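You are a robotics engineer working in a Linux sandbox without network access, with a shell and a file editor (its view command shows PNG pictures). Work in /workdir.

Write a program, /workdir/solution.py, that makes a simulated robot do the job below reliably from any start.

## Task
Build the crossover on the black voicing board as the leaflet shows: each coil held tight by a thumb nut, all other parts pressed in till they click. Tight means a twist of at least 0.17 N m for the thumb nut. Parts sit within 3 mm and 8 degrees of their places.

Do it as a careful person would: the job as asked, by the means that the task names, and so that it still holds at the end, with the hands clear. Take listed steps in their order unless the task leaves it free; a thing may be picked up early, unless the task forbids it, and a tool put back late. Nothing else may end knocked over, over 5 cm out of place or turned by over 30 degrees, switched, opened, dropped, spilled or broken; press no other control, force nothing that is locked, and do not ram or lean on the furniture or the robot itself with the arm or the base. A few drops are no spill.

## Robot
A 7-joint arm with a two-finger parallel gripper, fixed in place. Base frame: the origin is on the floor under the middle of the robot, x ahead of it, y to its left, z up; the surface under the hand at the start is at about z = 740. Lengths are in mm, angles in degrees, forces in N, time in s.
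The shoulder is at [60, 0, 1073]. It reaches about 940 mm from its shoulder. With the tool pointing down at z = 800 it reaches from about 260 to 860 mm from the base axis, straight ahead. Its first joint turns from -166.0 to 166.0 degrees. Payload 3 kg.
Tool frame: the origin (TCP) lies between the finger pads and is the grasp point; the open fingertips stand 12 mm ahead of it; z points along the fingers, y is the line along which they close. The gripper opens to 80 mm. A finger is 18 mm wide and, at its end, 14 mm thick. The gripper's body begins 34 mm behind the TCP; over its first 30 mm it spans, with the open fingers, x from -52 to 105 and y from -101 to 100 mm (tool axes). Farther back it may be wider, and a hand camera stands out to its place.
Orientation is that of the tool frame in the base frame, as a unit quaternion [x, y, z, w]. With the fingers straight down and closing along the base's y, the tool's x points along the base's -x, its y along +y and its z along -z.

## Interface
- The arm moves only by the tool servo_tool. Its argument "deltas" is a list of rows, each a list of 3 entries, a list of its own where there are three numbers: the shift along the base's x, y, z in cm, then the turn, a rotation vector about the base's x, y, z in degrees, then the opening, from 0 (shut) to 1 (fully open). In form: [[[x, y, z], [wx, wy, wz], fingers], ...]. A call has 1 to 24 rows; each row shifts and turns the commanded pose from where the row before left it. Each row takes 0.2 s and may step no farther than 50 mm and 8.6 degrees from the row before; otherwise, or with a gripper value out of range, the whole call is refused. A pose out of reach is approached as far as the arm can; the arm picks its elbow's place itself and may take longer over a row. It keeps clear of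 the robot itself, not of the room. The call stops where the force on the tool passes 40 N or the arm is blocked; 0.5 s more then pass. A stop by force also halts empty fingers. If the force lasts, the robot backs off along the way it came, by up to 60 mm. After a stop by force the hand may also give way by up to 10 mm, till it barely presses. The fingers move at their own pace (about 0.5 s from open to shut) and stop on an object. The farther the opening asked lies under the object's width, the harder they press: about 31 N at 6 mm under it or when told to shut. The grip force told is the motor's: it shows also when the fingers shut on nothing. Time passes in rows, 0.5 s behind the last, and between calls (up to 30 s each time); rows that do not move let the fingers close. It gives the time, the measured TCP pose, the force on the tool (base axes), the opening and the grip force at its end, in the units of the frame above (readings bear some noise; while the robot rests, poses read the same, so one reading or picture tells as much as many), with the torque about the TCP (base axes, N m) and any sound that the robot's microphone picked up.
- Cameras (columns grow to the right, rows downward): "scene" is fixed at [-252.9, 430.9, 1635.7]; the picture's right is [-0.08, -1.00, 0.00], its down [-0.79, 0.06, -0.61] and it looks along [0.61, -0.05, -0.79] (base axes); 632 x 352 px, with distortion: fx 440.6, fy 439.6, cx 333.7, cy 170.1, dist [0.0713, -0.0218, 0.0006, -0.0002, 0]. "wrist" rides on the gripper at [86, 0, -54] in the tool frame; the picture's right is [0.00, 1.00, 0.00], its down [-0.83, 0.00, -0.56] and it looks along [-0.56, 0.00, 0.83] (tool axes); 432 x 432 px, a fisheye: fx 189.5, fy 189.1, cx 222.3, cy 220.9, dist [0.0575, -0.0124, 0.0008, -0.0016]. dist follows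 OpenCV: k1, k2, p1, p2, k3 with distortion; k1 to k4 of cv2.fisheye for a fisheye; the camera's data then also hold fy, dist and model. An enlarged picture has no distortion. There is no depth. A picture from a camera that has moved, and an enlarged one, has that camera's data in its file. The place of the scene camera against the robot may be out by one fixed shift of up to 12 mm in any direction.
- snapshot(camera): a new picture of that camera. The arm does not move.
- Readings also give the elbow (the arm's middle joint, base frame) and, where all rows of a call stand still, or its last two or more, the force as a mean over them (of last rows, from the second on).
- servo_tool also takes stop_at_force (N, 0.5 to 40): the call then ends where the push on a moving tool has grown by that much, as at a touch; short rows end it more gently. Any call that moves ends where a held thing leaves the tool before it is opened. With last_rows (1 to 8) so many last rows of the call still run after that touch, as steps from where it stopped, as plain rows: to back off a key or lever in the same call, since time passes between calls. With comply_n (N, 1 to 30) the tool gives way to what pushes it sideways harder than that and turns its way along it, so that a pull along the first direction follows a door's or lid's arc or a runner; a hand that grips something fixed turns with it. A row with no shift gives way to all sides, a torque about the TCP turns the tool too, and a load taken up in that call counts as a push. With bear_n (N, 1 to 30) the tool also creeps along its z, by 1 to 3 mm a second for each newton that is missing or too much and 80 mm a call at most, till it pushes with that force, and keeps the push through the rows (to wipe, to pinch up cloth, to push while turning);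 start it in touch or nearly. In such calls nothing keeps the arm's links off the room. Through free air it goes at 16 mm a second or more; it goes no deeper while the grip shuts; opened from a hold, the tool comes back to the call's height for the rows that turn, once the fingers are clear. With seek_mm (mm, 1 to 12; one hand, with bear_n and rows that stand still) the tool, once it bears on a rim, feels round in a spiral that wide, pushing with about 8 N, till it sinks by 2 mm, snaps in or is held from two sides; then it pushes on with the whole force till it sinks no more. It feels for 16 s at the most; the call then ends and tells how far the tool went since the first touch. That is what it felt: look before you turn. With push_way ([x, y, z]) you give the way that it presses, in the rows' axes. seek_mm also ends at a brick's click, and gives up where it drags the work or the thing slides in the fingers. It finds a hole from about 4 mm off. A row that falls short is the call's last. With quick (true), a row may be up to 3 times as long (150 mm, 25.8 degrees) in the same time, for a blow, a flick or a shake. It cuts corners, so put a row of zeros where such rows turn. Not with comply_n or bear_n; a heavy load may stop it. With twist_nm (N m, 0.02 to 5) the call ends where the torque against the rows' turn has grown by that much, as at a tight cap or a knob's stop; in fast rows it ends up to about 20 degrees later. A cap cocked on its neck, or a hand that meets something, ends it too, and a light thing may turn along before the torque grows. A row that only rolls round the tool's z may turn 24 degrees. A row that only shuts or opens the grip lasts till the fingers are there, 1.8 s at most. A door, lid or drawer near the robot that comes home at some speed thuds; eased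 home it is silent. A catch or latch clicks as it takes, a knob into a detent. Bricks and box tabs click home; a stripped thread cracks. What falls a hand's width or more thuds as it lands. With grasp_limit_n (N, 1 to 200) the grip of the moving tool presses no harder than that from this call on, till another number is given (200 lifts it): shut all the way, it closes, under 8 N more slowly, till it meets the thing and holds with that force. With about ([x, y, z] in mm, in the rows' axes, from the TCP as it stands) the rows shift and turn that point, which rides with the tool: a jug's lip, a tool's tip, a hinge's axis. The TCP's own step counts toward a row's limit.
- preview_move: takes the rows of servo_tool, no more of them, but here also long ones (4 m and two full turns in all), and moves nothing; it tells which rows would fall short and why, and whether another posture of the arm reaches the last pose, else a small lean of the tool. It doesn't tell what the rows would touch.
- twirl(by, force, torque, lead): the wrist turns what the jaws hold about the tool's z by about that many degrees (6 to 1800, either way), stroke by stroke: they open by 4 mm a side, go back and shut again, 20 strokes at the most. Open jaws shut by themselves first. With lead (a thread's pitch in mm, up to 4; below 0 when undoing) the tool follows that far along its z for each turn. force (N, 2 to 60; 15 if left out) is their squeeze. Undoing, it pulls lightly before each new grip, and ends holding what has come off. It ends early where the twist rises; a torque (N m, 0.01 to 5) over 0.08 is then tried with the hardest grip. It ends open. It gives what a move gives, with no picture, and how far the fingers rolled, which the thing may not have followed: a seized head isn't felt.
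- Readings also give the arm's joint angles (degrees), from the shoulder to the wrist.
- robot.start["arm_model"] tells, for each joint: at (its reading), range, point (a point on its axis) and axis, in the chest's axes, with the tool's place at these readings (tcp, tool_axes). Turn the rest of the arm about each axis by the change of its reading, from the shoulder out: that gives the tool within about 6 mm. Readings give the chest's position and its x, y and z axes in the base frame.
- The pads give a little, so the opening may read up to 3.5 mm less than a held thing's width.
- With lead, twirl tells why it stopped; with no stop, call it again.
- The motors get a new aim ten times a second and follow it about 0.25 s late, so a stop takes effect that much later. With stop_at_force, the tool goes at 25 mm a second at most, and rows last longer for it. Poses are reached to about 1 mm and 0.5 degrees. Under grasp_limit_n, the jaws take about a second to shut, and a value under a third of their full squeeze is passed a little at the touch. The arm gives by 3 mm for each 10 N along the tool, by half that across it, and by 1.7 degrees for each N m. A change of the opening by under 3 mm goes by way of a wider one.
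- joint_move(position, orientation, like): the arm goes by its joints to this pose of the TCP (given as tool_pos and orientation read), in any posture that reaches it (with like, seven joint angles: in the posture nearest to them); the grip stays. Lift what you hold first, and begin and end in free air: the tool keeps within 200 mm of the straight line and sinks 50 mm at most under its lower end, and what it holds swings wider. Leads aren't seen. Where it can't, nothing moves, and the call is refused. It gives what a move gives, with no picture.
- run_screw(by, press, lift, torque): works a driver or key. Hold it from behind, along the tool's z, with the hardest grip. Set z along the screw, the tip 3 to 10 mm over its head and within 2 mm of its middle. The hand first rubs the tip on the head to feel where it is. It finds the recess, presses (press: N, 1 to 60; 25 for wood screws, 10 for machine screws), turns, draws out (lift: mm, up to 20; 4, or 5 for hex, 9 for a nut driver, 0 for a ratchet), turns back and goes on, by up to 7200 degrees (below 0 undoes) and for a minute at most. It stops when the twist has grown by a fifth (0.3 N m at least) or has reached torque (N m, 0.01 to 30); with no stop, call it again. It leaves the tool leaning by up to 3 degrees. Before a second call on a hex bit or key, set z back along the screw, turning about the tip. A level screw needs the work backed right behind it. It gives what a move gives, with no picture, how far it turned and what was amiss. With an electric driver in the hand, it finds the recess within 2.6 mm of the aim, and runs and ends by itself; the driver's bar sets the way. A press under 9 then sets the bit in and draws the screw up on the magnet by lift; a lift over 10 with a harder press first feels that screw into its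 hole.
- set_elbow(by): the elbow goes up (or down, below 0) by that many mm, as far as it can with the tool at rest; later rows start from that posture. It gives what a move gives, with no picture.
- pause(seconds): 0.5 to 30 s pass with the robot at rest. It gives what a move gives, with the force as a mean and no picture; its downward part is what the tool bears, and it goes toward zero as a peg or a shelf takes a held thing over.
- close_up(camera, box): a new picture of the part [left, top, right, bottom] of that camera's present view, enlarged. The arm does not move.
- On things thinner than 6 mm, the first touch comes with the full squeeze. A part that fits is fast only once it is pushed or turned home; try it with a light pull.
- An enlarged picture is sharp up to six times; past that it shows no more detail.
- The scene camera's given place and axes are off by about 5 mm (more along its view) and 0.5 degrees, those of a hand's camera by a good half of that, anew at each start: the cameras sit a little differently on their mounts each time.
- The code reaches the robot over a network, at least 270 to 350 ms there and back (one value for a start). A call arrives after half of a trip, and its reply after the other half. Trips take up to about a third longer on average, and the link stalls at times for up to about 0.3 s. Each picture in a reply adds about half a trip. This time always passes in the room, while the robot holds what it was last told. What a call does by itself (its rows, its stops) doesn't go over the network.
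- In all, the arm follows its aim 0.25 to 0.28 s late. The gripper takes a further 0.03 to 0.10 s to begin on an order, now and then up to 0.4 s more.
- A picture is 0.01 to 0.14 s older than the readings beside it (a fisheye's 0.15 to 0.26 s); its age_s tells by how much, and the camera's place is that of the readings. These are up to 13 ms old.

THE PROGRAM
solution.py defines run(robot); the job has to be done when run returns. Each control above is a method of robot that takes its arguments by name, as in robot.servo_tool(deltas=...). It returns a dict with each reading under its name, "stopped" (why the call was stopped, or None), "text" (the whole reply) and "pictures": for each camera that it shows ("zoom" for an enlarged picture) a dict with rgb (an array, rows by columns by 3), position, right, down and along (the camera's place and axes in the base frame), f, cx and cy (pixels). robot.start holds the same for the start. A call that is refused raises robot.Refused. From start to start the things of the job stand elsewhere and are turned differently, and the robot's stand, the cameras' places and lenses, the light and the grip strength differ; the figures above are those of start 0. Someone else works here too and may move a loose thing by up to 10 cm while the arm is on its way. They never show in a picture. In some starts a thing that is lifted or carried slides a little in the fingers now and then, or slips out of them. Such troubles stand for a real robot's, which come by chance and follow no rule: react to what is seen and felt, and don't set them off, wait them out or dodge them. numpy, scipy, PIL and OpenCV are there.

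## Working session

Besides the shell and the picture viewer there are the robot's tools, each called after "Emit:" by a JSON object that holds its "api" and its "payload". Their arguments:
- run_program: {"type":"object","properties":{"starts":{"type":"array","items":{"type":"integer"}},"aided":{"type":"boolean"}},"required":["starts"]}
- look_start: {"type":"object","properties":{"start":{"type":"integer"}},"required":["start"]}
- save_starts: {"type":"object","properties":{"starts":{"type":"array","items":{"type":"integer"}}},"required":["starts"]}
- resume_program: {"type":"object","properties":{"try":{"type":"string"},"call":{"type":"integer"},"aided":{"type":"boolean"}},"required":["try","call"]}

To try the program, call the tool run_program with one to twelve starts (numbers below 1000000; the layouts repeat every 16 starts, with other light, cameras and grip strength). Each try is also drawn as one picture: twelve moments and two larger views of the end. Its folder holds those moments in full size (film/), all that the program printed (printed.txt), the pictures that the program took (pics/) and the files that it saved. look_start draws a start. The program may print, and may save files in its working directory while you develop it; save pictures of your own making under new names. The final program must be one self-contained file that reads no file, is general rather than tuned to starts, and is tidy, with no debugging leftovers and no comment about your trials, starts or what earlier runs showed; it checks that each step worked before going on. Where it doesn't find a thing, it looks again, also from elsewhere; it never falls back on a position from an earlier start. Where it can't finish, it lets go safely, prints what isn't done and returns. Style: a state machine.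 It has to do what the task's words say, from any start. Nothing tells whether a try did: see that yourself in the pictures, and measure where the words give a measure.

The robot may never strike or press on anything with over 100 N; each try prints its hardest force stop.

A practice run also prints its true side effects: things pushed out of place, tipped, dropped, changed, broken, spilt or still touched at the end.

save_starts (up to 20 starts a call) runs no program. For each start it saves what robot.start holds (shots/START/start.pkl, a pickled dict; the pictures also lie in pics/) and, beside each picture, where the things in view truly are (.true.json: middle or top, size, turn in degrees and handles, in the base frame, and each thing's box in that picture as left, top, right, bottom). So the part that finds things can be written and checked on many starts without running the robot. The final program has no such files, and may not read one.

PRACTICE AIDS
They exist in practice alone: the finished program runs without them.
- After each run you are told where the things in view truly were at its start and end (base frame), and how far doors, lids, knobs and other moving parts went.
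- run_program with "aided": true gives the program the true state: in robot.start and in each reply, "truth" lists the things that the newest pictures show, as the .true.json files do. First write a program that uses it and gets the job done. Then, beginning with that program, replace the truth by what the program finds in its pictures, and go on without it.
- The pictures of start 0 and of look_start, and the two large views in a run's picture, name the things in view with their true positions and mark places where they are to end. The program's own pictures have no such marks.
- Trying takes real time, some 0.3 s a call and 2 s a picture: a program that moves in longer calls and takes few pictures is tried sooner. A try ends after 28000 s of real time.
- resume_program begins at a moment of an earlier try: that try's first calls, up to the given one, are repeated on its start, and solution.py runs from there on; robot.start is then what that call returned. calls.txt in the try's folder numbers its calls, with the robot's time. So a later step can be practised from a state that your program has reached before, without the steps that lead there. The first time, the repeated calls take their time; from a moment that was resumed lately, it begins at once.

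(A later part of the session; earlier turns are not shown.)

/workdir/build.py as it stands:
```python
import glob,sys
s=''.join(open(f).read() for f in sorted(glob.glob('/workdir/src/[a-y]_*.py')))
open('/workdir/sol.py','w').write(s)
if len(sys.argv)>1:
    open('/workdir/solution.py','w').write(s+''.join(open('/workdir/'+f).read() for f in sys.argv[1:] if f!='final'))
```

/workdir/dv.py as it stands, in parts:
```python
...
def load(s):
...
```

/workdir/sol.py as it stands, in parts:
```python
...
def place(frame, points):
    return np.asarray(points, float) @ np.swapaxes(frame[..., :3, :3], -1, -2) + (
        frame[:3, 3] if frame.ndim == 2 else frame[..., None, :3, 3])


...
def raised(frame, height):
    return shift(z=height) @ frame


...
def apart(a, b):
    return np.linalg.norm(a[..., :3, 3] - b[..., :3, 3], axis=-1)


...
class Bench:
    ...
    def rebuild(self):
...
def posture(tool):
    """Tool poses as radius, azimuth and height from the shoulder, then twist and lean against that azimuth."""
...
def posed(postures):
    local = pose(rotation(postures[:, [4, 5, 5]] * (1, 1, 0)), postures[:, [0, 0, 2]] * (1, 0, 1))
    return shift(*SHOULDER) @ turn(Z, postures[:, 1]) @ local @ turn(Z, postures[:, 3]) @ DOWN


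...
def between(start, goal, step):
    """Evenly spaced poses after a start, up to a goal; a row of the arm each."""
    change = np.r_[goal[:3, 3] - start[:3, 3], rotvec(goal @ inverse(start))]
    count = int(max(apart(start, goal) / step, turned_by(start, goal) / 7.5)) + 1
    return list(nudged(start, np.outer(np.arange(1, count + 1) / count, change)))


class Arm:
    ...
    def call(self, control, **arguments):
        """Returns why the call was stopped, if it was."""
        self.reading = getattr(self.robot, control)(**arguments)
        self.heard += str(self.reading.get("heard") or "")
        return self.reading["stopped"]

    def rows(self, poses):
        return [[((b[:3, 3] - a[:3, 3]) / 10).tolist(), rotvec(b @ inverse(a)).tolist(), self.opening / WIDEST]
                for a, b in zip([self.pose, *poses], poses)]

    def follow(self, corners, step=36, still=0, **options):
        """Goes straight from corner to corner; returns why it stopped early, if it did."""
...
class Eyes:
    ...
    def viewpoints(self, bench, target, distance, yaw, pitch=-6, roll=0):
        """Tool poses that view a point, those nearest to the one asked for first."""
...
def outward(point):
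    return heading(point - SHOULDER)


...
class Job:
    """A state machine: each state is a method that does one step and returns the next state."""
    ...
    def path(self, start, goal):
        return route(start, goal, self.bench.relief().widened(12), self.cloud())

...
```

```bash
cd /workdir; sed -n '70,125p' runs/022_start0/log.txt | cut -c1-170; grep -n "preview" runs/022_start0/calls.txt | sed -n '20,50p' | tr '\n' ' '; sed -n '120,150p' runs/022_start0/calls.txt | cut -c1-120; head -c 600 runs/022_start0/printed.txt
```

```text
> insert t=338
      servo 4 [-0.16  0.55 12.6 ] [ 0.05  0.2  -0.  ] F [0.3, -0.7, -0.2] w 11.2   
      servo 7 [-0.09 -0.09  4.  ] [ 0.05  0.2  -0.  ] F [-0.9, 0.5, -1.2] w 11.2   row 6: FORCE; the commanded pose now lies on the row's line, as far along as the tool g
      servo 8 bear_n=8 seek_mm=4 [-0.16 -0.02  0.4 ] [ 0.05  0.2  -0.  ] F [-0.25, -1.03, 5.98] w 11.2 snap  row 8: it sank and bears again, or is held from two sides; th
      servo 1 [-0.16 -0.02  0.4 ] [ 0.05  0.2  -0.  ] F [-0.3, -0.11, -0.11] w 22.2   
      servo 5 [364.  282.2 810.7] F [0.0, 0.1, -0.3] w 22.2   
    check 31 0.55 0.5
R3: the white resistor is in place
> inspect t=349
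    scan [32, 33] termina 0.60, round c 0.14 1s
    locate terminal block 0.58 [177.16 -49.11  -6.  ] yaw 166.3 tilt 0.0 [451.38 221.79 751.7 ] 0s
    unreachable [ 516.73   66.48 -291.3    68.49    0.     -0.  ] 0.0
    unreachable [ 519.72   67.3  -291.3    67.67    0.     -0.  ] 0.55
    unreachable [ 518.12   66.87 -288.74   68.1   -13.92    5.59] 0.0
    unreachable [ 519.11   67.14 -290.88 -112.17    6.95   -2.83] 0.85
    unreachable [ 517.59   66.72 -288.83 -111.75   20.9    -8.34] 0.41
    unreachable [ 517.53   66.7  -289.42 -111.73    6.97   -2.78] 0.84
    unreachable [ 519.54   67.25 -289.17   67.72  -27.76   11.37] 0.0
    unreachable [ 517.85   66.79 -288.91 -111.82   34.81  -13.94] 0.03
    way aside [ 395.06 -110.     -6.  ] yaw 15.0 tilt 0.0 14.0 [-4. -0.  4.] [ 449.95   29.18 -316.4    92.13  -14.99   -0.55] [ 500.53    2.98 -316.4   -32.98    8.17   
> pick t=365
    w 13.7 grip [-4.05 -0.    3.59]
> set_down t=402
      servo 24 [-29.4   -3.41  39.2 ] [ 0.57 -1.79 12.58] F [0.3, -0.2, 0.5] w 13.7   
      servo 6 [-0.06  0.35 14.9 ] [0.4  0.5  0.18] F [0.11, 0.23, -0.37] w 13.7   
      servo 2 [ 0.08  0.35 15.8 ] [0.32 0.64 0.19] F [0.3, 0.1, -0.4] w 13.7   
      servo 2 [-0.63  1.06 16.8 ] [0.32 0.64 0.19] F [0.1, -0.4, 0.1] w 13.7   
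      servo 2 [ 0.58 -0.28 16.9 ] [0.32 0.64 0.19] F [0.0, 0.8, 0.2] w 13.7   
      servo 3 [ 0.79 -0.21  5.5 ] [0.32 0.64 0.19] F [0.0, -0.1, -0.1] w 13.7   
      servo 5 [ 0.65 -0.92 -0.3 ] [0.32 0.64 0.19] F [0.6, -0.3, 0.0] w 13.7   row 5: FORCE; the commanded pose now lies on the row's line, as far along as the tool got
      servo 1 [ 0.58 -0.85 -0.3 ] [0.32 0.64 0.19] F [-0.07, 0.02, 0.13] w 23.8   
      servo 5 [559.2  24.9 790.2] F [0.0, 0.6, 0.1] w 23.8   
> inspect t=421
    scan [34, 35] termina 0.67, yellow  0.32, termina 0.21, orange  0.15 1s
    locate terminal block 0.67 [400.81 -29.02  -6.  ] yaw 178.4 tilt 0.0 [623.66  77.76 751.7 ] 0s
    unreachable [ 518.21   66.89 -291.3   -21.92    0.     -0.  ] 0.0
    unreachable [ 518.21   66.89 -291.3    68.08    0.     -0.  ] 0.0
    unreachable [ 518.21   66.89 -291.3    68.08    0.     -0.  ] 0.0
    unreachable [ 518.21   66.89 -291.3   158.08    0.     -0.  ] 0.16
    unreachable [ 519.57   67.26 -289.78   67.71  -13.88    5.69] 0.0
    unreachable [ 519.57   67.26 -289.78   67.71  -13.88    5.69] 0.0
    way fit 14.0 [ 0. -0. 14.] [ 571.11    7.56 -307.77  125.82   12.16    8.78] [ 516.87   66.52 -289.78   68.45   13.95   -5.51] 3s
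> pick t=433
    w 13.2 grip [-0.19 -0.   13.74]
    hand 36 0.57 [0. 0. 0.] [0. 0. 0.]
> insert t=459
      servo 2 [-0.04 -0.78 26.9 ] [-0.01 -0.31  0.15] F [0.7, 0.3, -0.2] w 13.2   
      servo 2 [-0.04 -0.64 25.8 ] [-0.01 -0.31  0.15] F [0.1, 0.4, -0.4] w 13.2   
      servo 4 [-1.1   0.56 12.8 ] [-0.01 -0.31  0.15] F [1.2, 0.4, -0.4] w 13.2   
      servo 2 [ 0.32 -1.   12.9 ] [-0.01 -0.31  0.15] F [0.4, 0.0, -0.5] w 13.2   
      servo 2 [-0.46 -0.5  14.  ] [-0.01 -0.31  0.15] F [1.1, -0.5, -0.3] w 13.2   
      servo 2 [-0.74 -0.5  11.9 ] [-0.01 -0.31  0.15] F [-0.4, -0.2, 0.5] w 13.2   
      servo 2 [ 0.46  0.14 13.  ] [-0.01 -0.31  0.15] F [0.0, -0.4, -0.4] w 13.2   
      servo 7 [1.02 0.14 7.3 ] [-0.01 -0.31  0.15] F [-0.2, -0.2, 0.3] w 13.2   row 4: FORCE; the commanded pose now lies on the row's line, as far along as the tool got
      servo 8 bear_n=8 seek_mm=4 [ 0.53 -0.08  0.2 ] [-0.4  -0.03  0.11] F [-1.62, -1.28, 4.22] w 13.2 snap  row 8: it sank and bears again, or is held from two sides; th
      servo 1 [ 0.53 -0.08  0.2 ] [-0.4  -0.03  0.11] F [-0.08, 0.13, -0.05] w 24.2   
60:60 142.3 s preview_move 86:86 188.6 s preview_move 89:89 195.7 s preview_move 92:92 212.8 s preview_move 108:108 243.2 s preview_move 111:111 250.2 s preview_move 114:114 258.6 s preview_move 136:136 299.4 s preview_move 139:139 306.5 s preview_move 142:142 315.3 s preview_move 160:160 350.3 s preview_move 164:164 359.9 s preview_move 167:167 368.2 s preview_move 168:168 368.9 s preview_move 169:169 369.5 s preview_move 170:170 370.3 s preview_move 171:171 371.0 s preview_move 172:172 371.7 s preview_move 173:173 372.4 s preview_move 174:174 373.1 s preview_move 175:175 385.1 s preview_move 195:195 422.4 s preview_move 198:198 427.8 s preview_move 201:201 436.1 s preview_move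 202:202 436.7 s preview_move 203:203 437.4 s preview_move 204:204 438.0 s preview_move 205:205 438.8 s preview_move 206:206 439.5 s preview_move 207:207 440.1 s preview_move 228:228 479.1 s preview_move 120 271.7 s servo_tool
121 272.9 s servo_tool
122 274.6 s servo_tool
123 280.4 s servo_tool
124 280.8 s close_up
125 282.6 s servo_tool
126 284.1 s servo_tool
127 285.4 s servo_tool
128 286.8 s servo_tool
129 288.1 s servo_tool
130 289.4 s servo_tool
131 291.8 s servo_tool
132 294.6 s servo_tool
133 295.9 s servo_tool
134 297.8 s servo_tool
135 298.2 s close_up
136 299.4 s preview_move
137 304.9 s servo_tool
138 305.3 s close_up
139 306.5 s preview_move
140 312.0 s servo_tool
141 312.3 s close_up
142 315.3 s preview_move
143 321.0 s servo_tool
144 322.2 s servo_tool
145 323.5 s servo_tool
146 324.7 s servo_tool
147 326.0 s servo_tool
148 328.0 s servo_tool
149 329.3 s servo_tool
150 330.6 s servo_tool
left 0 robot s 2749.2 cpu 254 pics 113
```

```bash
cd /workdir; python3 -c "
import pickle,numpy as np
d=pickle.load(open('shots/0/start.pkl','rb'))
import pprint
pprint.pprint(d['arm_model']); print([k for k in d]); print(d['text'][:1500])
"; grep -rn "would fall short" runs/*/printed.txt runs/*/log.txt 2>/dev/null | head -8 | cut -c1-700
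```

```text
{'at': [32.74, -41.36, 0.8, 151.79, 0.57, 69.6, 33.15],
 'axis': [[0.0, 0.0, 1.0],
          [-0.5409, 0.8411, 0.0],
          [-0.5558, -0.3574, 0.7506],
          [-0.5496, 0.8353, -0.0092],
          [0.7846, 0.5124, -0.3491],
          [-0.5468, 0.8373, 0.0],
          [-0.0005, -0.0003, -1.0]],
 'point': [[60.0, 0.0, 0.0],
           [60.0, 0.0, 0.0],
           [-115.6, -112.9, 237.2],
           [-64.2, -78.5, 291.7],
           [260.8, 134.7, 234.9],
           [260.8, 134.7, 234.9],
           [334.4, 182.8, 127.9]],
 'range': [[-164.0, 164.0],
           [-99.0, 99.0],
           [-164.0, 164.0],
           [6.0, 174.0],
           [-164.0, 164.0],
           [-33.0, 179.0],
           [-209.0, 119.0]],
 'slides': [False, False, False, False, False, False, False],
 'tcp': [334.4, 182.8, 27.9],
 'tool_axes': [[-1.0, 0.0, 0.0005],
               [0.0, 1.0, -0.0003],
               [-0.0005, -0.0003, -1.0]]}
['stopped', 'text', 'time_s', 'tool_pos', 'orientation', 'contact_force', 'ft_torque', 'gripper_width', 'grasp_force', 'joint angles', 'elbow', 'chest position', 'chest axes', 'pictures', 'arm_model']
time_s: 0.0
tool_pos: [334.5, 182.8, 1100.9]
orientation: [0.0, 1.0, 0.0, 0.0]
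contact_force: [0.8, 0.1, 0.1]
ft_torque: [-0.02, -0.01, 0.01]
gripper_width: 80.0
grasp_force: 0.0
joint angles: [32.7, -41.4, 0.8, 151.8, 0.6, 69.6, 33.1]
elbow: [-64.3, -80.3, 1366.6]
chest position: [0.0, 0.1, 1073.1]
chest axes: [[1.0, 0.0, 0.0], [0.0, 1.0, 0.0], [0.0, 0.0, 1.0]]
runs/012_start20/log.txt:8:{'stopped': None, 'text': 'would fall short: row 2 (row 2: the arm is stretched; short by 543.0 mm and 0.0 degrees; no clear posture reaches the last pose from here)', 'would fall short': 'row 2 (row 2: the arm is stretched; short by 543.0 mm and 0.0 degrees; no clear posture reaches the last pose from here)', 'truth': [{'name': 'cream coil', 'centre': [545.0, 447.0, 753.0], 'size': [56.0, 56.0, 26.0], 'yaw': 102.0, 'tilt': 0, 'foot_top_z': [740.0, 766.0]}, {'name': 'orange coil', 'centre': [659.0, 322.0, 751.0], 'size': [46.0, 46.0, 22.0], 'yaw': 97.0, 'tilt': 0, 'foot_top_z': [740.0, 762.0]}, {'name': 'grey coil', 'centre': [585.0, 349.0, 749.0], 'size': [36.0, 3
runs/012_start20/log.txt:9:would fall short: row 3 (row 3: joint 2, 7 at its end (1 is at the shoulder); short by 1.0 mm and 49.0 degrees; another posture of the arm reaches the last pose)
runs/012_start21/log.txt:19:{'stopped': None, 'text': 'would fall short: row 2 (row 2: the arm is stretched; short by 624.0 mm and 0.0 degrees; no clear posture reaches the last pose from here)', 'would fall short': 'row 2 (row 2: the arm is stretched; short by 624.0 mm and 0.0 degrees; no clear posture reaches the last pose from here)', 'truth': [{'name': 'cream coil', 'centre': [733.0, 493.0, 753.0], 'size': [56.0, 56.0, 26.0], 'yaw': 167.0, 'tilt': 0, 'foot_top_z': [740.0, 766.0]}, {'name': 'orange coil', 'centre': [706.0, 347.0, 751.0], 'size': [46.0, 46.0, 22.0], 'yaw': -74.0, 'tilt': 0, 'foot_top_z': [740.0, 762.0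]}, {'name': 'grey coil', 'centre': [588.0, 465.0, 749.0], 'size': [36.0,
runs/012_start21/log.txt:20:would fall short: row 3 (row 3: joint 2, 7 at its end (1 is at the shoulder); short by 1.0 mm and 50.0 degrees; another posture of the arm reaches the last pose)
runs/012_start22/log.txt:35:{'stopped': None, 'text': 'would fall short: row 2 (row 2: the arm is stretched; short by 581.0 mm and 0.0 degrees; no clear posture reaches the last pose from here)', 'would fall short': 'row 2 (row 2: the arm is stretched; short by 581.0 mm and 0.0 degrees; no clear posture reaches the last pose from here)', 'truth': [{'name': 'cream coil', 'centre': [87.0, 835.0, 753.0], 'size': [56.0, 56.0, 26.0], 'yaw': -37.0, 'tilt': 0, 'foot_top_z': [740.0, 766.0]}, {'name': 'orange coil', 'centre': [184.0, 688.0, 751.0], 'size': [46.0, 46.0, 22.0], 'yaw': -46.0, 'tilt': 0, 'foot_top_z': [740.0, 762.0]}, {'name': 'grey coil', 'centre': [97.0, 625.0, 749.0], 'size': [36.0, 3
runs/012_start22/log.txt:36:would fall short: row 2, 3 (row 2: joint 2, 7 at its end (1 is at the shoulder); short by 1.0 mm and 3.0 degrees; another posture of the arm reaches the last pose)
runs/012_start23/log.txt:3:{'stopped': None, 'text': 'would fall short: row 2 (row 2: the arm is stretched; short by 651.0 mm and 0.0 degrees; no clear posture reaches the last pose from here)', 'would fall short': 'row 2 (row 2: the arm is stretched; short by 651.0 mm and 0.0 degrees; no clear posture reaches the last pose from here)', 'truth': [{'name': 'cream coil', 'centre': [791.0, 430.0, 753.0], 'size': [56.0, 56.0, 26.0], 'yaw': -84.0, 'tilt': 0, 'foot_top_z': [740.0, 766.0]}, {'name': 'orange coil', 'centre': [610.0, 341.0, 751.0], 'size': [46.0, 46.0, 22.0], 'yaw': 96.0, 'tilt': 0, 'foot_top_z': [740.0, 762.0]}, {'name': 'grey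 coil', 'centre': [659.0, 423.0, 749.0], 'size': [36.0, 3
runs/012_start23/log.txt:4:would fall short: row 2, 3 (row 2: joint 7 at its end (1 is at the shoulder); short by 0.0 mm and 72.0 degrees; another posture of the arm reaches the last pose)
```

```bash
cd /workdir; sed -n '128,156p' runs/022_start2/log.txt | cut -c1-190; awk '$2>735 && $2<768' runs/022_start2/calls.txt | tr '\n' ';'; echo; sed -n '100,127p' runs/022_start7/log.txt | cut -c1-190;  awk '$2>425 && $2<446' runs/022_start7/calls.txt | tr '\n' ';'; tail -5 runs/022_start8/calls.txt; cat runs/022_start8/printed.txt; ls -la --time-style=full-iso runs/022_start8 | head
```

```text
    locate terminal block 0.66 [ 354.88 -129.94   -6.  ] yaw 105.5 tilt 0.0 [555.76   3.48 751.77] 0s
    way aside [ 275.77 -140.     -6.  ] yaw 134.9 tilt 0.0 14.0 [12. -0.  8.] [ 501.84    1.59 -313.23   59.02    0.      0.  ] [ 437.33    8.44 -313.23   81.56    0.      0.01] 14s
> pick t=632
    w 13.2 grip [11.66 -0.    7.42]
> set_down t=682
      servo 14 [-0.91 -0.64 16.4 ] [ 0.04  0.4  -0.16] F [0.39, -0.24, -0.56] w 13.2   
      servo 2 [ 0.22  0.35 16.4 ] [ 0.04  0.4  -0.16] F [-0.3, -0.2, -0.3] w 13.2   
      servo 3 [0.57 0.42 5.6 ] [ 0.04  0.4  -0.16] F [0.7, -0.5, 0.2] w 13.2   
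      servo 5 [ 1.21  0.91 -0.1 ] [-0.12  0.4  -0.16] F [1.0, -0.1, -0.2] w 13.2   row 5: FORCE; the commanded pose now lies on the row's line, as far along as the tool got
      servo 1 [ 1.14  0.84 -0.1 ] [ 0.04  0.4  -0.16] F [0.03, 0.22, 0.03] w 24.3   
      servo 5 [495.7  64.3 793.7] F [-0.3, 0.4, -0.3] w 24.3   
> inspect t=701
    scan [56, 57] termina 0.68 0s
    locate terminal block 0.67 [ 276.84 -139.32   -6.  ] yaw 134.7 tilt 0.0 [493.83  51.88 751.77] 0s
    way fit 14.0 [-0. -0. 12.] [ 436.92    6.82 -309.23   82.97    0.      0.01] [ 445.55   28.16 -291.23  106.97    0.     -0.  ] 1s
> pick t=720
    w 13.3 grip [ 0.15 -0.   11.43]
    hand 58 0.60 [0. 0. 0.] [0. 0. 0.]
> insert t=745
      servo 2 [-0.1   0.08 26.6 ] [-0.18  0.03  0.31] F [1.1, -0.5, -0.3] w 13.3   
      servo 4 [-0.52 -0.07 12.4 ] [-0.18  0.03  0.31] F [0.5, 1.4, 0.4] w 13.3   
      servo 7 [-0.95  1.07  7.2 ] [-0.18  0.03  0.31] F [-0.2, 0.2, 0.1] w 13.3   row 5: FORCE; the commanded pose now lies on the row's line, as far along as the tool got
      servo 8 bear_n=8 seek_mm=4 [-0.17  0.   -0.1 ] [-0.03  0.1   0.31] F [-0.48, -1.71, 5.18] w 13.3 snap  row 8: it sank and bears again, or is held from two sides; the commanded pose is 
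      servo 1 [-0.17  0.   -0.1 ] [-0.03  0.1   0.31] F [-0.14, 0.25, 0.07] w 24.2   
      servo 5 [452.9 210.2 815.8] F [-0.4, -0.2, 0.3] w 24.2   
    check 59 0.46 1.5
HIGH: the terminal block is in place
> inspect t=764
    unreachable [ 722.17   72.14 -200.4   -45.21   -4.26   -4.23] 0.0
270 735.1 s servo_tool;271 737.2 s servo_tool;272 739.6 s servo_tool;273 745.2 s servo_tool;274 746.3 s close_up;275 749.1 s servo_tool;276 751.5 s servo_tool;277 754.3 s servo_tool;278 758.7 s servo_tool;279 760.9 s servo_tool;280 763.5 s servo_tool;281 764.7 s close_up;282 767.0 s preview_move;
      servo 2 [ 0.61  0.45 25.5 ] [-0.23 -0.19  0.08] F [0.4, -0.1, 0.0] w 21.3   
      servo 2 [-0.09 -0.45 25.5 ] [-0.23 -0.19  0.08] F [0.5, 0.7, -0.5] w 21.3   
      servo 4 [-1.09  0.25 13.5 ] [-0.34 -0.19  0.08] F [0.3, -0.1, -0.7] w 21.3   
      servo 2 [-0.09 -0.45 13.9 ] [-0.34 -0.3   0.08] F [-0.1, 0.4, -0.6] w 21.3   
      servo 8 [1.01 0.15 7.3 ] [-0.23 -0.19  0.08] F [-0.1, 0.4, 0.5] w 21.3   row 5: FORCE; the commanded pose now lies on the row's line, as far along as the tool got
      servo 8 bear_n=8 seek_mm=4 [0.11 0.25 0.1 ] [-0.    0.16  0.08] F [-0.42, 1.85, 4.1] w 21.2 snap  row 8: it sank and bears again, or is held from two sides; the commanded pose is now t
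      servo 1 [0.11 0.25 0.1 ] [-0.    0.16  0.08] F [0.04, 0.09, 0.13] w 32.1   
      servo 5 [525.6 200.6 817. ] F [0.0, 0.2, -0.6] w 32.1   
    check 37 0.53 0.5
IN: the terminal block is in place
> inspect t=392
    scan [38, 39] termina 0.63 0s
    locate terminal block 0.62 [ 421.56 -121.63   -6.  ] yaw 156.5 tilt 0.0 [ 453.78 -356.49  751.7 ] 0s
    way fit 14.0 [-0. -0. 12.] [ 531.18  -42.15 -309.3   108.68   -0.      0.  ] [ 464.68   -8.78 -291.3    98.81    0.     -0.  ] 1s
> pick t=408
    w 13.2 grip [-0.57 -0.   11.4 ]
    hand 40 0.61 [0. 0. 0.] [0. 0. 0.]
> insert t=430
      servo 2 [ 0.91  0.26 25.9 ] [ 0.09 -0.4   0.05] F [0.3, -0.5, 0.6] w 13.2   
      servo 2 [ 0.01  0.36 24.3 ] [ 0.09 -0.4   0.05] F [0.5, -0.1, -0.7] w 13.2   
      servo 3 [-0.39 -0.44 13.5 ] [ 0.09 -0.4   0.05] F [-0.1, 0.0, -0.2] w 13.2   
      servo 8 [-0.59 -0.84  7.7 ] [ 0.09 -0.4   0.05] F [0.5, -0.3, 1.0] w 13.2   row 5: FORCE; the commanded pose now lies on the row's line, as far along as the tool got
      servo 8 bear_n=8 seek_mm=4 [-0.19 -0.34  0.2 ] [-0.07  0.24  0.13] F [-0.5, -0.47, 4.44] w 13.2 snap  row 8: it sank and bears again, or is held from two sides; the commanded pose is n
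      servo 1 [-0.19 -0.24  0.2 ] [-0.16  0.32  0.13] F [-0.39, 0.04, -0.23] w 24.4   
      servo 5 [520.  -72.5 815.7] F [0.5, -0.8, 0.7] w 24.4   
    check 41 0.48 1.0
HIGH: the terminal block is in place
> inspect t=442
213 425.8 s servo_tool;214 430.4 s servo_tool;215 430.7 s close_up;216 432.4 s servo_tool;217 433.6 s servo_tool;218 435.0 s servo_tool;219 436.8 s servo_tool;220 439.4 s servo_tool;221 440.6 s servo_tool;222 442.5 s servo_tool;223 442.8 s close_up;224 443.8 s preview_move;225 444.3 s preview_move;226 444.7 s preview_move;227 445.2 s preview_move;228 445.6 s preview_move;265 606.5 s servo_tool
266 608.5 s servo_tool
267 609.7 s servo_tool
268 610.9 s servo_tool
269 662.3 s twirl
total 1516
drwxr-xr-x  4 agent agent    4096 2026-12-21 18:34:47.478411507 +0000 .
drwxr-xr-x 48 agent agent    4096 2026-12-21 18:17:19.618375393 +0000 ..
-rw-r--r--  1 agent agent    6003 1970-01-01 00:00:00.000000000 +0000 calls.txt
drwxr-xr-x  2 agent agent    4096 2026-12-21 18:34:45.354411434 +0000 film
-rw-r--r--  1 agent agent 1426887 1970-01-01 00:00:00.000000000 +0000 film.png
-rw-r--r--  1 agent agent   11994 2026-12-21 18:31:41.774405107 +0000 log.txt
drwxr-xr-x  2 agent agent    4096 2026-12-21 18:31:24.714339732 +0000 pics
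-rw-r--r--  1 agent agent       0 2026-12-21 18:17:19.822375400 +0000 printed.txt
-rw-r--r--  1 agent agent   82539 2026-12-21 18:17:18.397332721 +0000 solution.py
```

```bash
cd /workdir; cp solution.py tmp/sol_022.py; cat > mkprobe.py <<'E'
import sys,pickle,numpy as np
d=pickle.load(open(f'runs/{sys.argv[1]}/data.pkl','rb'))
s=open('sol.py').read()
s+=f"\nB0=np.array({d['board'].tolist()})\nL0=np.array({d['leaflet'].tolist()})\nM0=np.array({d['mount'].tolist()})\n"+open(sys.argv[2]).read()
open('solution.py','w').write(s)
E
cat > tmp/p1.py <<'E'
np.set_printoptions(precision=1, suppress=True, linewidth=200)
def run(robot):
    j=Job(robot); j.bench=b=Bench(B0); b.leaflet=L0; b.rebuild(); arm=j.arm; arm.opening=24
    arm.call('pause',seconds=0.5)
    print('joints',arm.reading['joint angles'],arm.reading['elbow'],posture(arm.pose))
    c=place(B0,[-380,20,-5])
    for tool in j.eyes.viewpoints(b,c,190,outward(c)-45)[:9:3]:
        p=j.path(arm.pose,tool)
        print(posture(np.array(p))[[0,5,-2,-1]])
        print(robot.preview_move(deltas=arm.rows(p))['text'][:400])
        poses=[q for a,bb in zip([arm.pose,*p],p) for q in between(a,bb,36)]
        print(len(poses),robot.preview_move(deltas=arm.rows(poses[:24]))['text'][:400])
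    for k in (3,6,9,12):
        print(k,arm.follow(p[k-3:k]),arm.reading['joint angles'],arm.reading['elbow'],apart(arm.pose,p[k-1]).round(1))
E
python3 build.py; python3 mkprobe.py 022_start7 tmp/p1.py
```

```text
(no output)
```

Emit:
{"api": "resume_program", "payload": {"try": "022_start7", "call": 223}}

```text
start 7: the program crashed; ended at 443 s after 0 calls; force stops 0; side effects: none; picture: runs/023_start7/film.png
truly, at the start (base frame, mm): cream coil middle [791.0, 430.0, 753.0], turned -84.0 degrees; orange coil middle [610.0, 341.0, 751.0], turned 96.0 degrees; grey coil middle [659.0, 423.0, 749.0], turned 111.0 degrees; white resistor middle [695.0, 283.0, 746.0], turned 129.0 degrees; green resistor middle [406.0, 255.0, 746.0], turned 98.0 degrees; white resistor middle [403.0, -24.0, 746.0], turned 133.0 degrees; terminal block middle [418.0, -96.0, 752.0], turned 41.0 degrees; terminal block middle [428.0, -229.0, 752.0], turned 14.0 degrees; terminal block middle [453.0, -356.0, 752.0], turned -114.0 degrees; thumb nut middle [553.0, 309.0, 747.0], turned -29.0 degrees; thumb nut middle [489.0, 340.0, 747.0], turned 177.0 degrees; thumb nut middle [535.0, 369.0, 747.0], turned -99.0 degrees; red capacitor middle [650.0, -178.0, 767.0], turned -90.0 degrees; blue capacitor middle [650.0, -248.0, 764.0], turned -90.0 degrees; yellow capacitor middle [597.0, -246.0, 762.0], turned -90.0 degrees; round capacitor middle [597.0, -176.0, 770.0], turned -90.0 degrees
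truly, at the end (base frame, mm): cream coil middle [791.0, 430.0, 753.0], turned -84.0 degrees; orange coil middle [610.0, 341.0, 751.0], turned 96.0 degrees; white resistor middle [507.0, 133.0, 768.0], turned 90.0 degrees; green resistor middle [507.0, 63.0, 769.0], turned 90.0 degrees; white resistor middle [507.0, -7.0, 769.0], turned 90.0 degrees; terminal block middle [525.0, 201.0, 770.0], turned 90.0 degrees; terminal block middle [573.0, 201.0, 771.0], turned 91.0 degrees; terminal block middle [519.0, -71.0, 770.0], turned -90.0 degrees; thumb nut middle [553.0, 309.0, 747.0], turned -29.0 degrees; thumb nut middle [489.0, 340.0, 747.0], turned 177.0 degrees; thumb nut middle [535.0, 369.0, 747.0], turned -99.0 degrees; red capacitor middle [650.0, -178.0, 767.0], turned -90.0 degrees; blue capacitor middle [650.0, -248.0, 764.0], turned -90.0 degrees; yellow capacitor middle [597.0, -246.0, 762.0], turned -90.0 degrees; round capacitor middle [597.0, -176.0, 770.0], turned -90.0 degrees; round capacitor middle [542.0, -176.0, 770.0], turned -90.0 degrees
Traceback (most recent call last):
  File "solution.py", line 1596, in run
    j=Job(robot); j.bench=b=Bench(B0); b.leaflet=L0; b.rebuild(); arm=j.arm; arm.opening=24
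  File "solution.py", line 1254, in __init__
    self.eyes, self.todo, self.bench = Eyes(robot, self.arm), leaflet_steps(), None
                                       ~~~~^^^^^^^^^^^^^^^^^
  File "solution.py", line 1148, in __init__
    self.mount, self.cast, self.lens = np.eye(4), np.zeros(3), Lens(robot.start["pictures"]["wrist"])
                                                                    ~~~~~~~~~~~~~~~~~~~~~~~^^^^^^^^^
KeyError: 'wrist'
```

```bash
cd /workdir; sed -i "s/^    j=Job(robot);/    robot.start=robot.snapshot(camera='wrist')\n    j=Job(robot);/" tmp/p1.py; python3 mkprobe.py 022_start7 tmp/p1.py
```

```text
(no output)
```

Emit:
{"api": "resume_program", "payload": {"try": "022_start7", "call": 223}}

```text
start 7: the program ran to its end; ended at 456 s after 12 calls; force stops 0; side effects: none; picture: runs/024_start7/film.png
truly, at the start (base frame, mm): cream coil middle [791.0, 430.0, 753.0], turned -84.0 degrees; orange coil middle [610.0, 341.0, 751.0], turned 96.0 degrees; grey coil middle [659.0, 423.0, 749.0], turned 111.0 degrees; white resistor middle [695.0, 283.0, 746.0], turned 129.0 degrees; green resistor middle [406.0, 255.0, 746.0], turned 98.0 degrees; white resistor middle [403.0, -24.0, 746.0], turned 133.0 degrees; terminal block middle [418.0, -96.0, 752.0], turned 41.0 degrees; terminal block middle [428.0, -229.0, 752.0], turned 14.0 degrees; terminal block middle [453.0, -356.0, 752.0], turned -114.0 degrees; thumb nut middle [553.0, 309.0, 747.0], turned -29.0 degrees; thumb nut middle [489.0, 340.0, 747.0], turned 177.0 degrees; thumb nut middle [535.0, 369.0, 747.0], turned -99.0 degrees; red capacitor middle [650.0, -178.0, 767.0], turned -90.0 degrees; blue capacitor middle [650.0, -248.0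, 764.0], turned -90.0 degrees; yellow capacitor middle [597.0, -246.0, 762.0], turned -90.0 degrees; round capacitor middle [597.0, -176.0, 770.0], turned -90.0 degrees
truly, at the end (base frame, mm): cream coil middle [791.0, 430.0, 753.0], turned -84.0 degrees; orange coil middle [610.0, 341.0, 751.0], turned 96.0 degrees; grey coil middle [659.0, 423.0, 749.0], turned 111.0 degrees; white resistor middle [507.0, 133.0, 768.0], turned 90.0 degrees; green resistor middle [507.0, 63.0, 769.0], turned 90.0 degrees; white resistor middle [507.0, -7.0, 769.0], turned 90.0 degrees; terminal block middle [525.0, 201.0, 770.0], turned 90.0 degrees; terminal block middle [573.0, 201.0, 771.0], turned 91.0 degrees; terminal block middle [519.0, -71.0, 770.0], turned -90.0 degrees; thumb nut middle [553.0, 309.0, 747.0], turned -29.0 degrees; thumb nut middle [489.0, 340.0, 747.0], turned 177.0 degrees; thumb nut middle [535.0, 369.0, 747.0], turned -99.0 degrees; red capacitor middle [650.0, -178.0, 767.0], turned -90.0 degrees; blue capacitor middle [650.0, -248.0, 764.0], turned -90.0 degrees; yellow capacitor middle [597.0, -246.0, 762.0], turned -90.0 degrees; round capacitor middle [597.0, -176.0, 770.0], turned -90.0 degrees
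joints [92.8, -52.2, -108.0, 137.3, -71.7, 51.4, -53.0] [150.3, -259.9, 1247.5] [ 466.2   -8.9 -249.6   99.2    0.8    0.1]
[[ 466.2   -8.9 -248.7   99.2    0.8    0.1]
 [ 579.7   15.5 -224.6   27.    -1.7   -2. ]
 [ 693.2   40.  -200.5  -45.2   -4.3   -4.2]
 [ 693.2   40.  -200.5  -45.2   -4.3   -4.2]]
would fall short: row 10, 11, 12 (row 10: joint 1 at its end (1 is at the shoulder); short by 19.0 mm and 3.0 degrees; another posture of the arm reaches the last pose)
23 would fall short: row 21 (row 21: joint 1 at its end (1 is at the shoulder); short by 17.0 mm and 3.0 degrees; another posture of the arm reaches the last pose)
[[ 466.2   -8.9 -247.8   99.2    0.8    0.1]
 [ 587.2   14.9 -224.7   27.6    1.8    1.5]
 [ 708.1   38.8 -201.6  -44.     2.8    2.9]
 [ 708.1   38.8 -201.6  -44.     2.8    2.9]]
would fall short: row 10, 11, 12 (row 10: joint 1 at its end (1 is at the shoulder); short by 45.0 mm and 7.0 degrees; another posture of the arm reaches the last pose)
23 would fall short: row 20, 21 (row 20: joint 1 at its end (1 is at the shoulder); short by 16.0 mm and 2.0 degrees; another posture of the arm reaches the last pose)
[[ 466.2   -8.9 -249.3   99.2    0.8    0.1]
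 [ 572.8   16.1 -207.5   26.4   -1.8   -2. ]
 [ 679.3   41.2 -165.8  -46.4   -4.3   -4.1]
 [ 679.3   41.2 -165.8  -46.4   -4.3   -4.1]]
would fall short: row 10, 11, 12 (row 10: joint 1 at its end (1 is at the shoulder); short by 12.0 mm and 2.0 degrees; another posture of the arm reaches the last pose)
23 would fall short: row 21 (row 21: joint 1 at its end (1 is at the shoulder); short by 10.0 mm and 1.0 degrees; another posture of the arm reaches the last pose)
3 None [102.0, -51.4, -108.2, 133.2, -68.8, 52.5, -36.9] [192.7, -241.9, 1251.3] 1.9
6 None [132.1, -49.9, -112.1, 119.8, -63.2, 54.8, 13.7] [291.3, -143.2, 1253.5] 3.9
9 None [163.6, -50.9, -116.9, 102.1, -57.8, 60.5, 62.2] [338.8, -0.8, 1243.8] 6.2
12 None [163.6, -83.9, -90.2, 95.2, -89.6, 88.5, 82.4] [385.7, -9.3, 1108.0] 12.7
```

```bash
cd /workdir; cat > tmp/p2.py <<'E'
np.set_printoptions(precision=1, suppress=True, linewidth=200)
def run(robot):
    robot.start=robot.snapshot(camera='wrist')
    j=Job(robot); j.bench=b=Bench(B0); b.leaflet=L0; b.rebuild(); arm=j.arm; arm.opening=24
    def say(tag,r=None): print(tag,r,arm.reading['time_s'],arm.reading['joint angles'],arm.reading['elbow'],posture(arm.pose)[:4])
    say('p',arm.call('pause',seconds=0.5))
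    arm.follow([raised(arm.pose,100)])
    say('up')
    for i in range(3):
        say('elbow',arm.call('set_elbow',by=200))
    print(arm.reading['text'])
    P=lambda r,az,z,tw: posed(np.array([[r,az,z,tw,0,0.]]))[0]
    def go(*a):
        say('go',arm.follow(list(posed(np.linspace(posture(arm.pose),[*a,0,0],8))),still=2))
    try:
        say('jm',arm.call('joint_move',position=arm.reading['tool_pos'],orientation=arm.reading['orientation'],like=[-9,0,0,120,0,60,-100]))
        print(arm.reading['text'])
    except robot.Refused as e: print('refused',e)
    for a in [(450,0,-150,-60),(600,30,-150,120),(400,-30,-150,-60),(600,-20,-150,120),(420,30,-150,120),(420,30,-150,-60),(420,-30,-150,-60),(420,-30,-150,120),(650,-30,-150,120),(650,-30,-150,-60),(400,-30,-150,-60)]:
        go(*a)
    say('elbow',arm.call('set_elbow',by=200))
    try:
        say('jm',arm.call('joint_move',position=arm.reading['tool_pos'],orientation=arm.reading['orientation'],like=[-30,-10,0,130,0,60,60]))
    except robot.Refused as e: print('refused',e)
E
python3 mkprobe.py 022_start7 tmp/p2.py
```

```text
(no output)
```

Emit:
{"api": "resume_program", "payload": {"try": "022_start7", "call": 223}}

```text
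start 7: the program ran to its end; ended at 527 s after 26 calls; force stops 0; side effects: none; picture: runs/025_start7/film.png
truly, at the start (base frame, mm): cream coil middle [791.0, 430.0, 753.0], turned -84.0 degrees; orange coil middle [610.0, 341.0, 751.0], turned 96.0 degrees; grey coil middle [659.0, 423.0, 749.0], turned 111.0 degrees; white resistor middle [695.0, 283.0, 746.0], turned 129.0 degrees; green resistor middle [406.0, 255.0, 746.0], turned 98.0 degrees; white resistor middle [403.0, -24.0, 746.0], turned 133.0 degrees; terminal block middle [418.0, -96.0, 752.0], turned 41.0 degrees; terminal block middle [428.0, -229.0, 752.0], turned 14.0 degrees; terminal block middle [453.0, -356.0, 752.0], turned -114.0 degrees; thumb nut middle [553.0, 309.0, 747.0], turned -29.0 degrees; thumb nut middle [489.0, 340.0, 747.0], turned 177.0 degrees; thumb nut middle [535.0, 369.0, 747.0], turned -99.0 degrees; red capacitor middle [650.0, -178.0, 767.0], turned -90.0 degrees; blue capacitor middle [650.0, -248.0, 764.0], turned -90.0 degrees; yellow capacitor middle [597.0, -246.0, 762.0], turned -90.0 degrees; round capacitor middle [597.0, -176.0, 770.0], turned -90.0 degrees
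truly, at the end (base frame, mm): white resistor middle [507.0, -7.0, 769.0], turned 90.0 degrees; terminal block middle [519.0, -71.0, 770.0], turned -90.0 degrees; thumb nut middle [489.0, 340.0, 747.0], turned 177.0 degrees; red capacitor middle [650.0, -178.0, 767.0], turned -90.0 degrees; blue capacitor middle [650.0, -248.0, 764.0], turned -90.0 degrees; yellow capacitor middle [597.0, -246.0, 762.0], turned -90.0 degrees; round capacitor middle [597.0, -176.0, 770.0], turned -90.0 degrees; round capacitor middle [542.0, -176.0, 770.0], turned -90.0 degrees
]
elbow None 451.0 [81.4, -7.3, -91.4, 142.8, -10.7, 37.7, -91.8] [135.4, -53.5, 1383.4] [ 467.3   -9.  -148.5   99.3]
time_s: 451.0
tool_pos: [521.6, -72.9, 924.5]
orientation: [0.709, -0.705, -0.005, -0.005]
contact_force: [0.2, -0.9, 0.0]
ft_torque: [0.02, 0.01, -0.01]
gripper_width: 23.7
grasp_force: 0.1
joint angles: [81.4, -7.3, -91.4, 142.8, -10.7, 37.7, -91.8]
elbow: [135.4, -53.5, 1383.4]
out of reach, approached as far as the arm can: row 1
chest position: [-0.1, 0.1, 1073.0]
chest axes: [[1.0, 0.0, 0.0], [0.0, 1.0, 0.0], [0.0, 0.0, 1.0]]
jm None 454.5 [14.7, 0.1, -23.9, 143.0, 1.5, 37.0, -100.7] [142.8, -13.0, 1387.5] [ 467.4   -9.  -148.4   99.3]
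time_s: 454.5
tool_pos: [521.6, -73.3, 924.6]
orientation: [0.709, -0.705, -0.005, -0.006]
contact_force: [0.0, -0.9, 0.8]
ft_torque: [-0.01, 0.0, 0.0]
gripper_width: 23.7
grasp_force: 0.2
joint angles: [14.7, 0.1, -23.9, 143.0, 1.5, 37.0, -100.7]
elbow: [142.8, -13.0, 1387.5]
chest position: [-0.1, 0.1, 1073.0]
chest axes: [[1.0, 0.0, 0.0], [0.0, 1.0, 0.0], [0.0, 0.0, 1.0]]
go None 460.1 [15.1, -2.4, -15.2, 146.2, -1.2, 36.0, 60.9] [131.7, -6.9, 1391.8] [ 451.4    0.  -149.3  -59.9]
go None 468.0 [19.7, 19.7, 11.0, 115.9, -5.8, 44.6, -115.5] [225.7, 76.2, 1340.8] [ 599.9   30.2 -151.   119.5]
go None 477.2 [-6.5, -10.9, -24.8, 155.5, -8.1, 34.6, 65.7] [70.6, -35.3, 1396.9] [ 399.6  -30.  -151.7  -59.8]
go None 485.0 [-10.2, 19.6, -10.3, 115.7, 4.9, 45.3, -123.6] [235.2, -47.8, 1345.1] [ 599.4  -20.1 -149.1  120.3]
go None 489.7 [16.3, -7.5, 14.4, 151.9, 3.0, 35.1, -121.7] [91.2, 29.1, 1397.1] [ 420.6   30.2 -148.   119.5]
go None 497.5 [2.3, -7.7, 28.2, 151.9, 6.1, 35.1, 55.2] [87.8, 37.8, 1396.0] [ 419.4   29.6 -151.3  -59.6]
go None 501.7 [-28.4, -6.5, -1.5, 151.6, -0.4, 34.8, 60.3] [101.5, -23.9, 1395.6] [ 421.9  -29.9 -151.3  -60.1]
go None 509.7 [-13.8, -7.6, -17.0, 152.2, -4.0, 35.2, -117.7] [89.1, -30.7, 1396.1] [ 417.6  -30.3 -150.4  120.7]
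go None 512.5 [-16.8, 27.4, -14.4, 103.9, 8.5, 49.8, -125.0] [260.3, -84.2, 1316.6] [ 648.9  -29.8 -148.2  119.7]
go None 520.3 [8.7, 36.4, -44.7, 101.8, 30.7, 54.9, 41.0] [300.4, -23.7, 1295.1] [ 651.7  -30.1 -151.1  -59.7]
go None 523.1 [25.0, -18.3, -58.7, 154.9, -25.9, 37.6, 78.7] [38.5, -88.9, 1386.3] [ 397.7  -30.  -151.6  -60. ]
elbow None 524.5 [18.1, -15.6, -51.2, 155.3, -20.5, 36.3, 74.8] [47.6, -71.4, 1391.8] [ 397.9  -30.  -151.6  -60.1]
jm None 527.1 [-37.8, -10.5, 8.1, 156.1, 3.2, 34.1, 57.5] [83.6, -6.6, 1400.6] [ 397.7  -30.1 -151.5  -59.8]
```

```bash
cd /workdir
for s in 1 10; do echo == $s; grep -v '^      servo' runs/022_start$s/log.txt | cut -c1-200 | tail -n +28 | grep -v "^    scan\|^    check\|^    w \|^    hand" | head -48; done
```

```text
== 1
R2: the green resistor is in place
> inspect t=229
    locate white resistor 0.38 [-372.46  -15.28  -12.  ] yaw -150.2 tilt 0.0 [157.43 776.14 745.63] 16s
    way fit 12.0 [-0. -0.  8.] [ 782.24   82.84 -319.37  -98.04    0.      0.01] [ 565.93   48.59 -297.37   86.38    0.     -0.  ] 1s
> pick t=242
> insert t=286
R3: the white resistor is in place
> inspect t=300
    locate terminal block 0.65 [275.84 153.62  -6.  ] yaw 56.3 tilt 0.0 [735.14 436.92 751.63] 0s
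> make_room t=316
make_room: there is no way to take the terminal block
> recover t=316
> look_around t=327
> inspect t=340
    locate terminal block 0.62 [275.99 153.75  -6.  ] yaw 57.5 tilt 0.0 [735.35 436.91 751.63] 0s
    locate terminal block 0.57 [276.   153.74  -5.84] yaw 57.4 tilt 0.5 [735.34 436.89 751.79] 16s
> make_room t=356
> inspect t=356
    locate terminal block 0.63 [276.04 153.61  -6.  ] yaw 56.3 tilt 0.0 [735.28 436.77 751.63] 0s
> make_room t=392
make_room: there is no way to take the terminal block
> recover t=392
> look_around t=404
> inspect t=417
    locate terminal block 0.61 [276.03 153.6   -6.  ] yaw 57.3 tilt 0.0 [735.26 436.77 751.63] 0s
    locate terminal block 0.56 [276.15 153.5   -5.55] yaw 57.0 tilt 0.8 [735.28 436.62 752.08] 14s
> make_room t=432
> inspect t=432
    locate terminal block 0.64 [275.81 153.82  -6.  ] yaw 56.2 tilt 0.0 [735.26 437.08 751.63] 0s
> make_room t=467
make_room: there is no way to take the terminal block
> recover t=467
> look_around t=479
> inspect t=492
    locate terminal block 0.61 [276.03 153.81  -6.  ] yaw 57.1 tilt 0.0 [735.41 436.92 751.63] 0s
> make_room t=508
make_room: there is no way to take the terminal block
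> recover t=508
> look_around t=519
> inspect t=532
    locate terminal block 0.69 [275.88 153.67  -6.  ] yaw 57.2 tilt 0.0 [735.21 436.93 751.63] 0s
> make_room t=549
make_room: there is no way to take the terminal block
> recover t=549
> look_around t=562
> inspect t=575
    locate terminal block 0.62 [275.96 153.66  -6.  ] yaw 56.2 tilt 0.0 [735.25 436.87 751.63] 0s
> make_room t=598
== 10
> inspect t=228
    locate green resistor 0.59 [  81.5 -197.5  -12. ] yaw -144.9 tilt 0.0 [ 149.08 -243.22  745.62] 0s
    way fit 12.0 [-0. -0. 10.] [ 261.26  -70.17 -317.72  150.27    7.44   13.03] [ 365.81  -50.01 -295.72   95.06   14.94    1.32] 1s
> pick t=244
the green resistor has slid in the fingers
> insert t=268
R2: the green resistor is in place
> inspect t=287
    locate white resistor 0.54 [ -94.99 -192.04  -12.  ] yaw 167.3 tilt 0.0 [ 277.64 -122.17  745.62] 0s
    way aside [-370.36  -70.    -12.  ] yaw -135.0 tilt 0.0 56.0 [-4. -0. 10.] [ 249.7   -29.32 -316.61  -28.35   10.69   19.8 ] [ 498.88   -1.55 -316.61    1.55   -0.61   22.5 ] 9s
> pick t=303
> set_down t=330
> inspect t=343
    locate white resistor 0.34 [-368.67  -64.9   -15.14] yaw 48.3 tilt 170.6 [560.97 -18.33 742.48] 13s
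> make_room t=355
make_room: there is no way to take the white resistor
> recover t=355
> look_around t=377
> inspect t=390
    locate white resistor 0.40 [-370.87  -68.97  -12.  ] yaw -135.4 tilt 0.0 [559.65 -13.89 745.62] 14s
    way fit 12.0 [-0. -0.  8.] [ 499.84   -1.59 -319.38   91.28   -0.      0.01] [ 377.77  -60.25 -297.38  105.3     0.     -0.  ] 1s
> pick t=404
> insert t=442
R3: the white resistor is in place
> inspect t=459
    locate terminal block 0.63 [346.37 181.26  -6.  ] yaw -154.3 tilt 0.0 [ 229.98 -698.27  751.62] 0s
    way fit 22.0 [-0. -0. 12.] [ 718.66  -76.32 -309.38   57.07   -0.      0.  ] [ 443.8   -30.83 -291.38  -14.13    0.     -0.  ] 1s
> pick t=475
> insert t=499
LOW: the terminal block is in place
> inspect t=516
    locate red capacitor 0.72 [243.01  74.78  13.  ] yaw -179.7 tilt 0.0 [ 227.66 -549.88  770.62] 0s
    locate terminal block 0.66 [193.6   79.31  -6.  ] yaw -145.3 tilt 0.0 [ 265.77 -518.12  751.62] 0s
> make_room t=529
> inspect t=529
    locate red capacitor 0.67 [242.94  74.79  13.  ] yaw 179.3 tilt 0.0 [ 227.71 -549.85  770.62] 0s
    locate terminal block 0.53 [193.55  79.37  -6.  ] yaw -144.8 tilt 0.0 [ 265.84 -518.13  751.62] 0s
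    locate terminal block 0.52 [193.55  79.36  -6.  ] yaw -144.8 tilt 0.0 [ 265.84 -518.12  751.62] 0s
> find_legs t=552
    way aside [ 365.24 -130.      3.  ] yaw 135.0 tilt 90.0 20.0 [ 0. -0. 12.] [ 570.54  -72.19 -295.07  116.59  -46.95  -23.49] [ 496.79  -98.21 -302.86   98.21   37.12    5.35] 11s
> pick t=552
> set_down t=584
> inspect t=601
    locate terminal block 0.62 [  11.46 -157.     -6.  ] yaw 164.0 tilt 0.0 [ 227.23 -222.27  751.62] 0s
    way fit 22.0 [-0. -0. 14.] [ 281.74  -53.14 -307.85   -7.85    2.05   14.86] [ 400.91  -29.28 -289.86  -15.68    4.05   14.44] 1s
> pick t=624
> insert t=668
IN: the terminal block is in place
```

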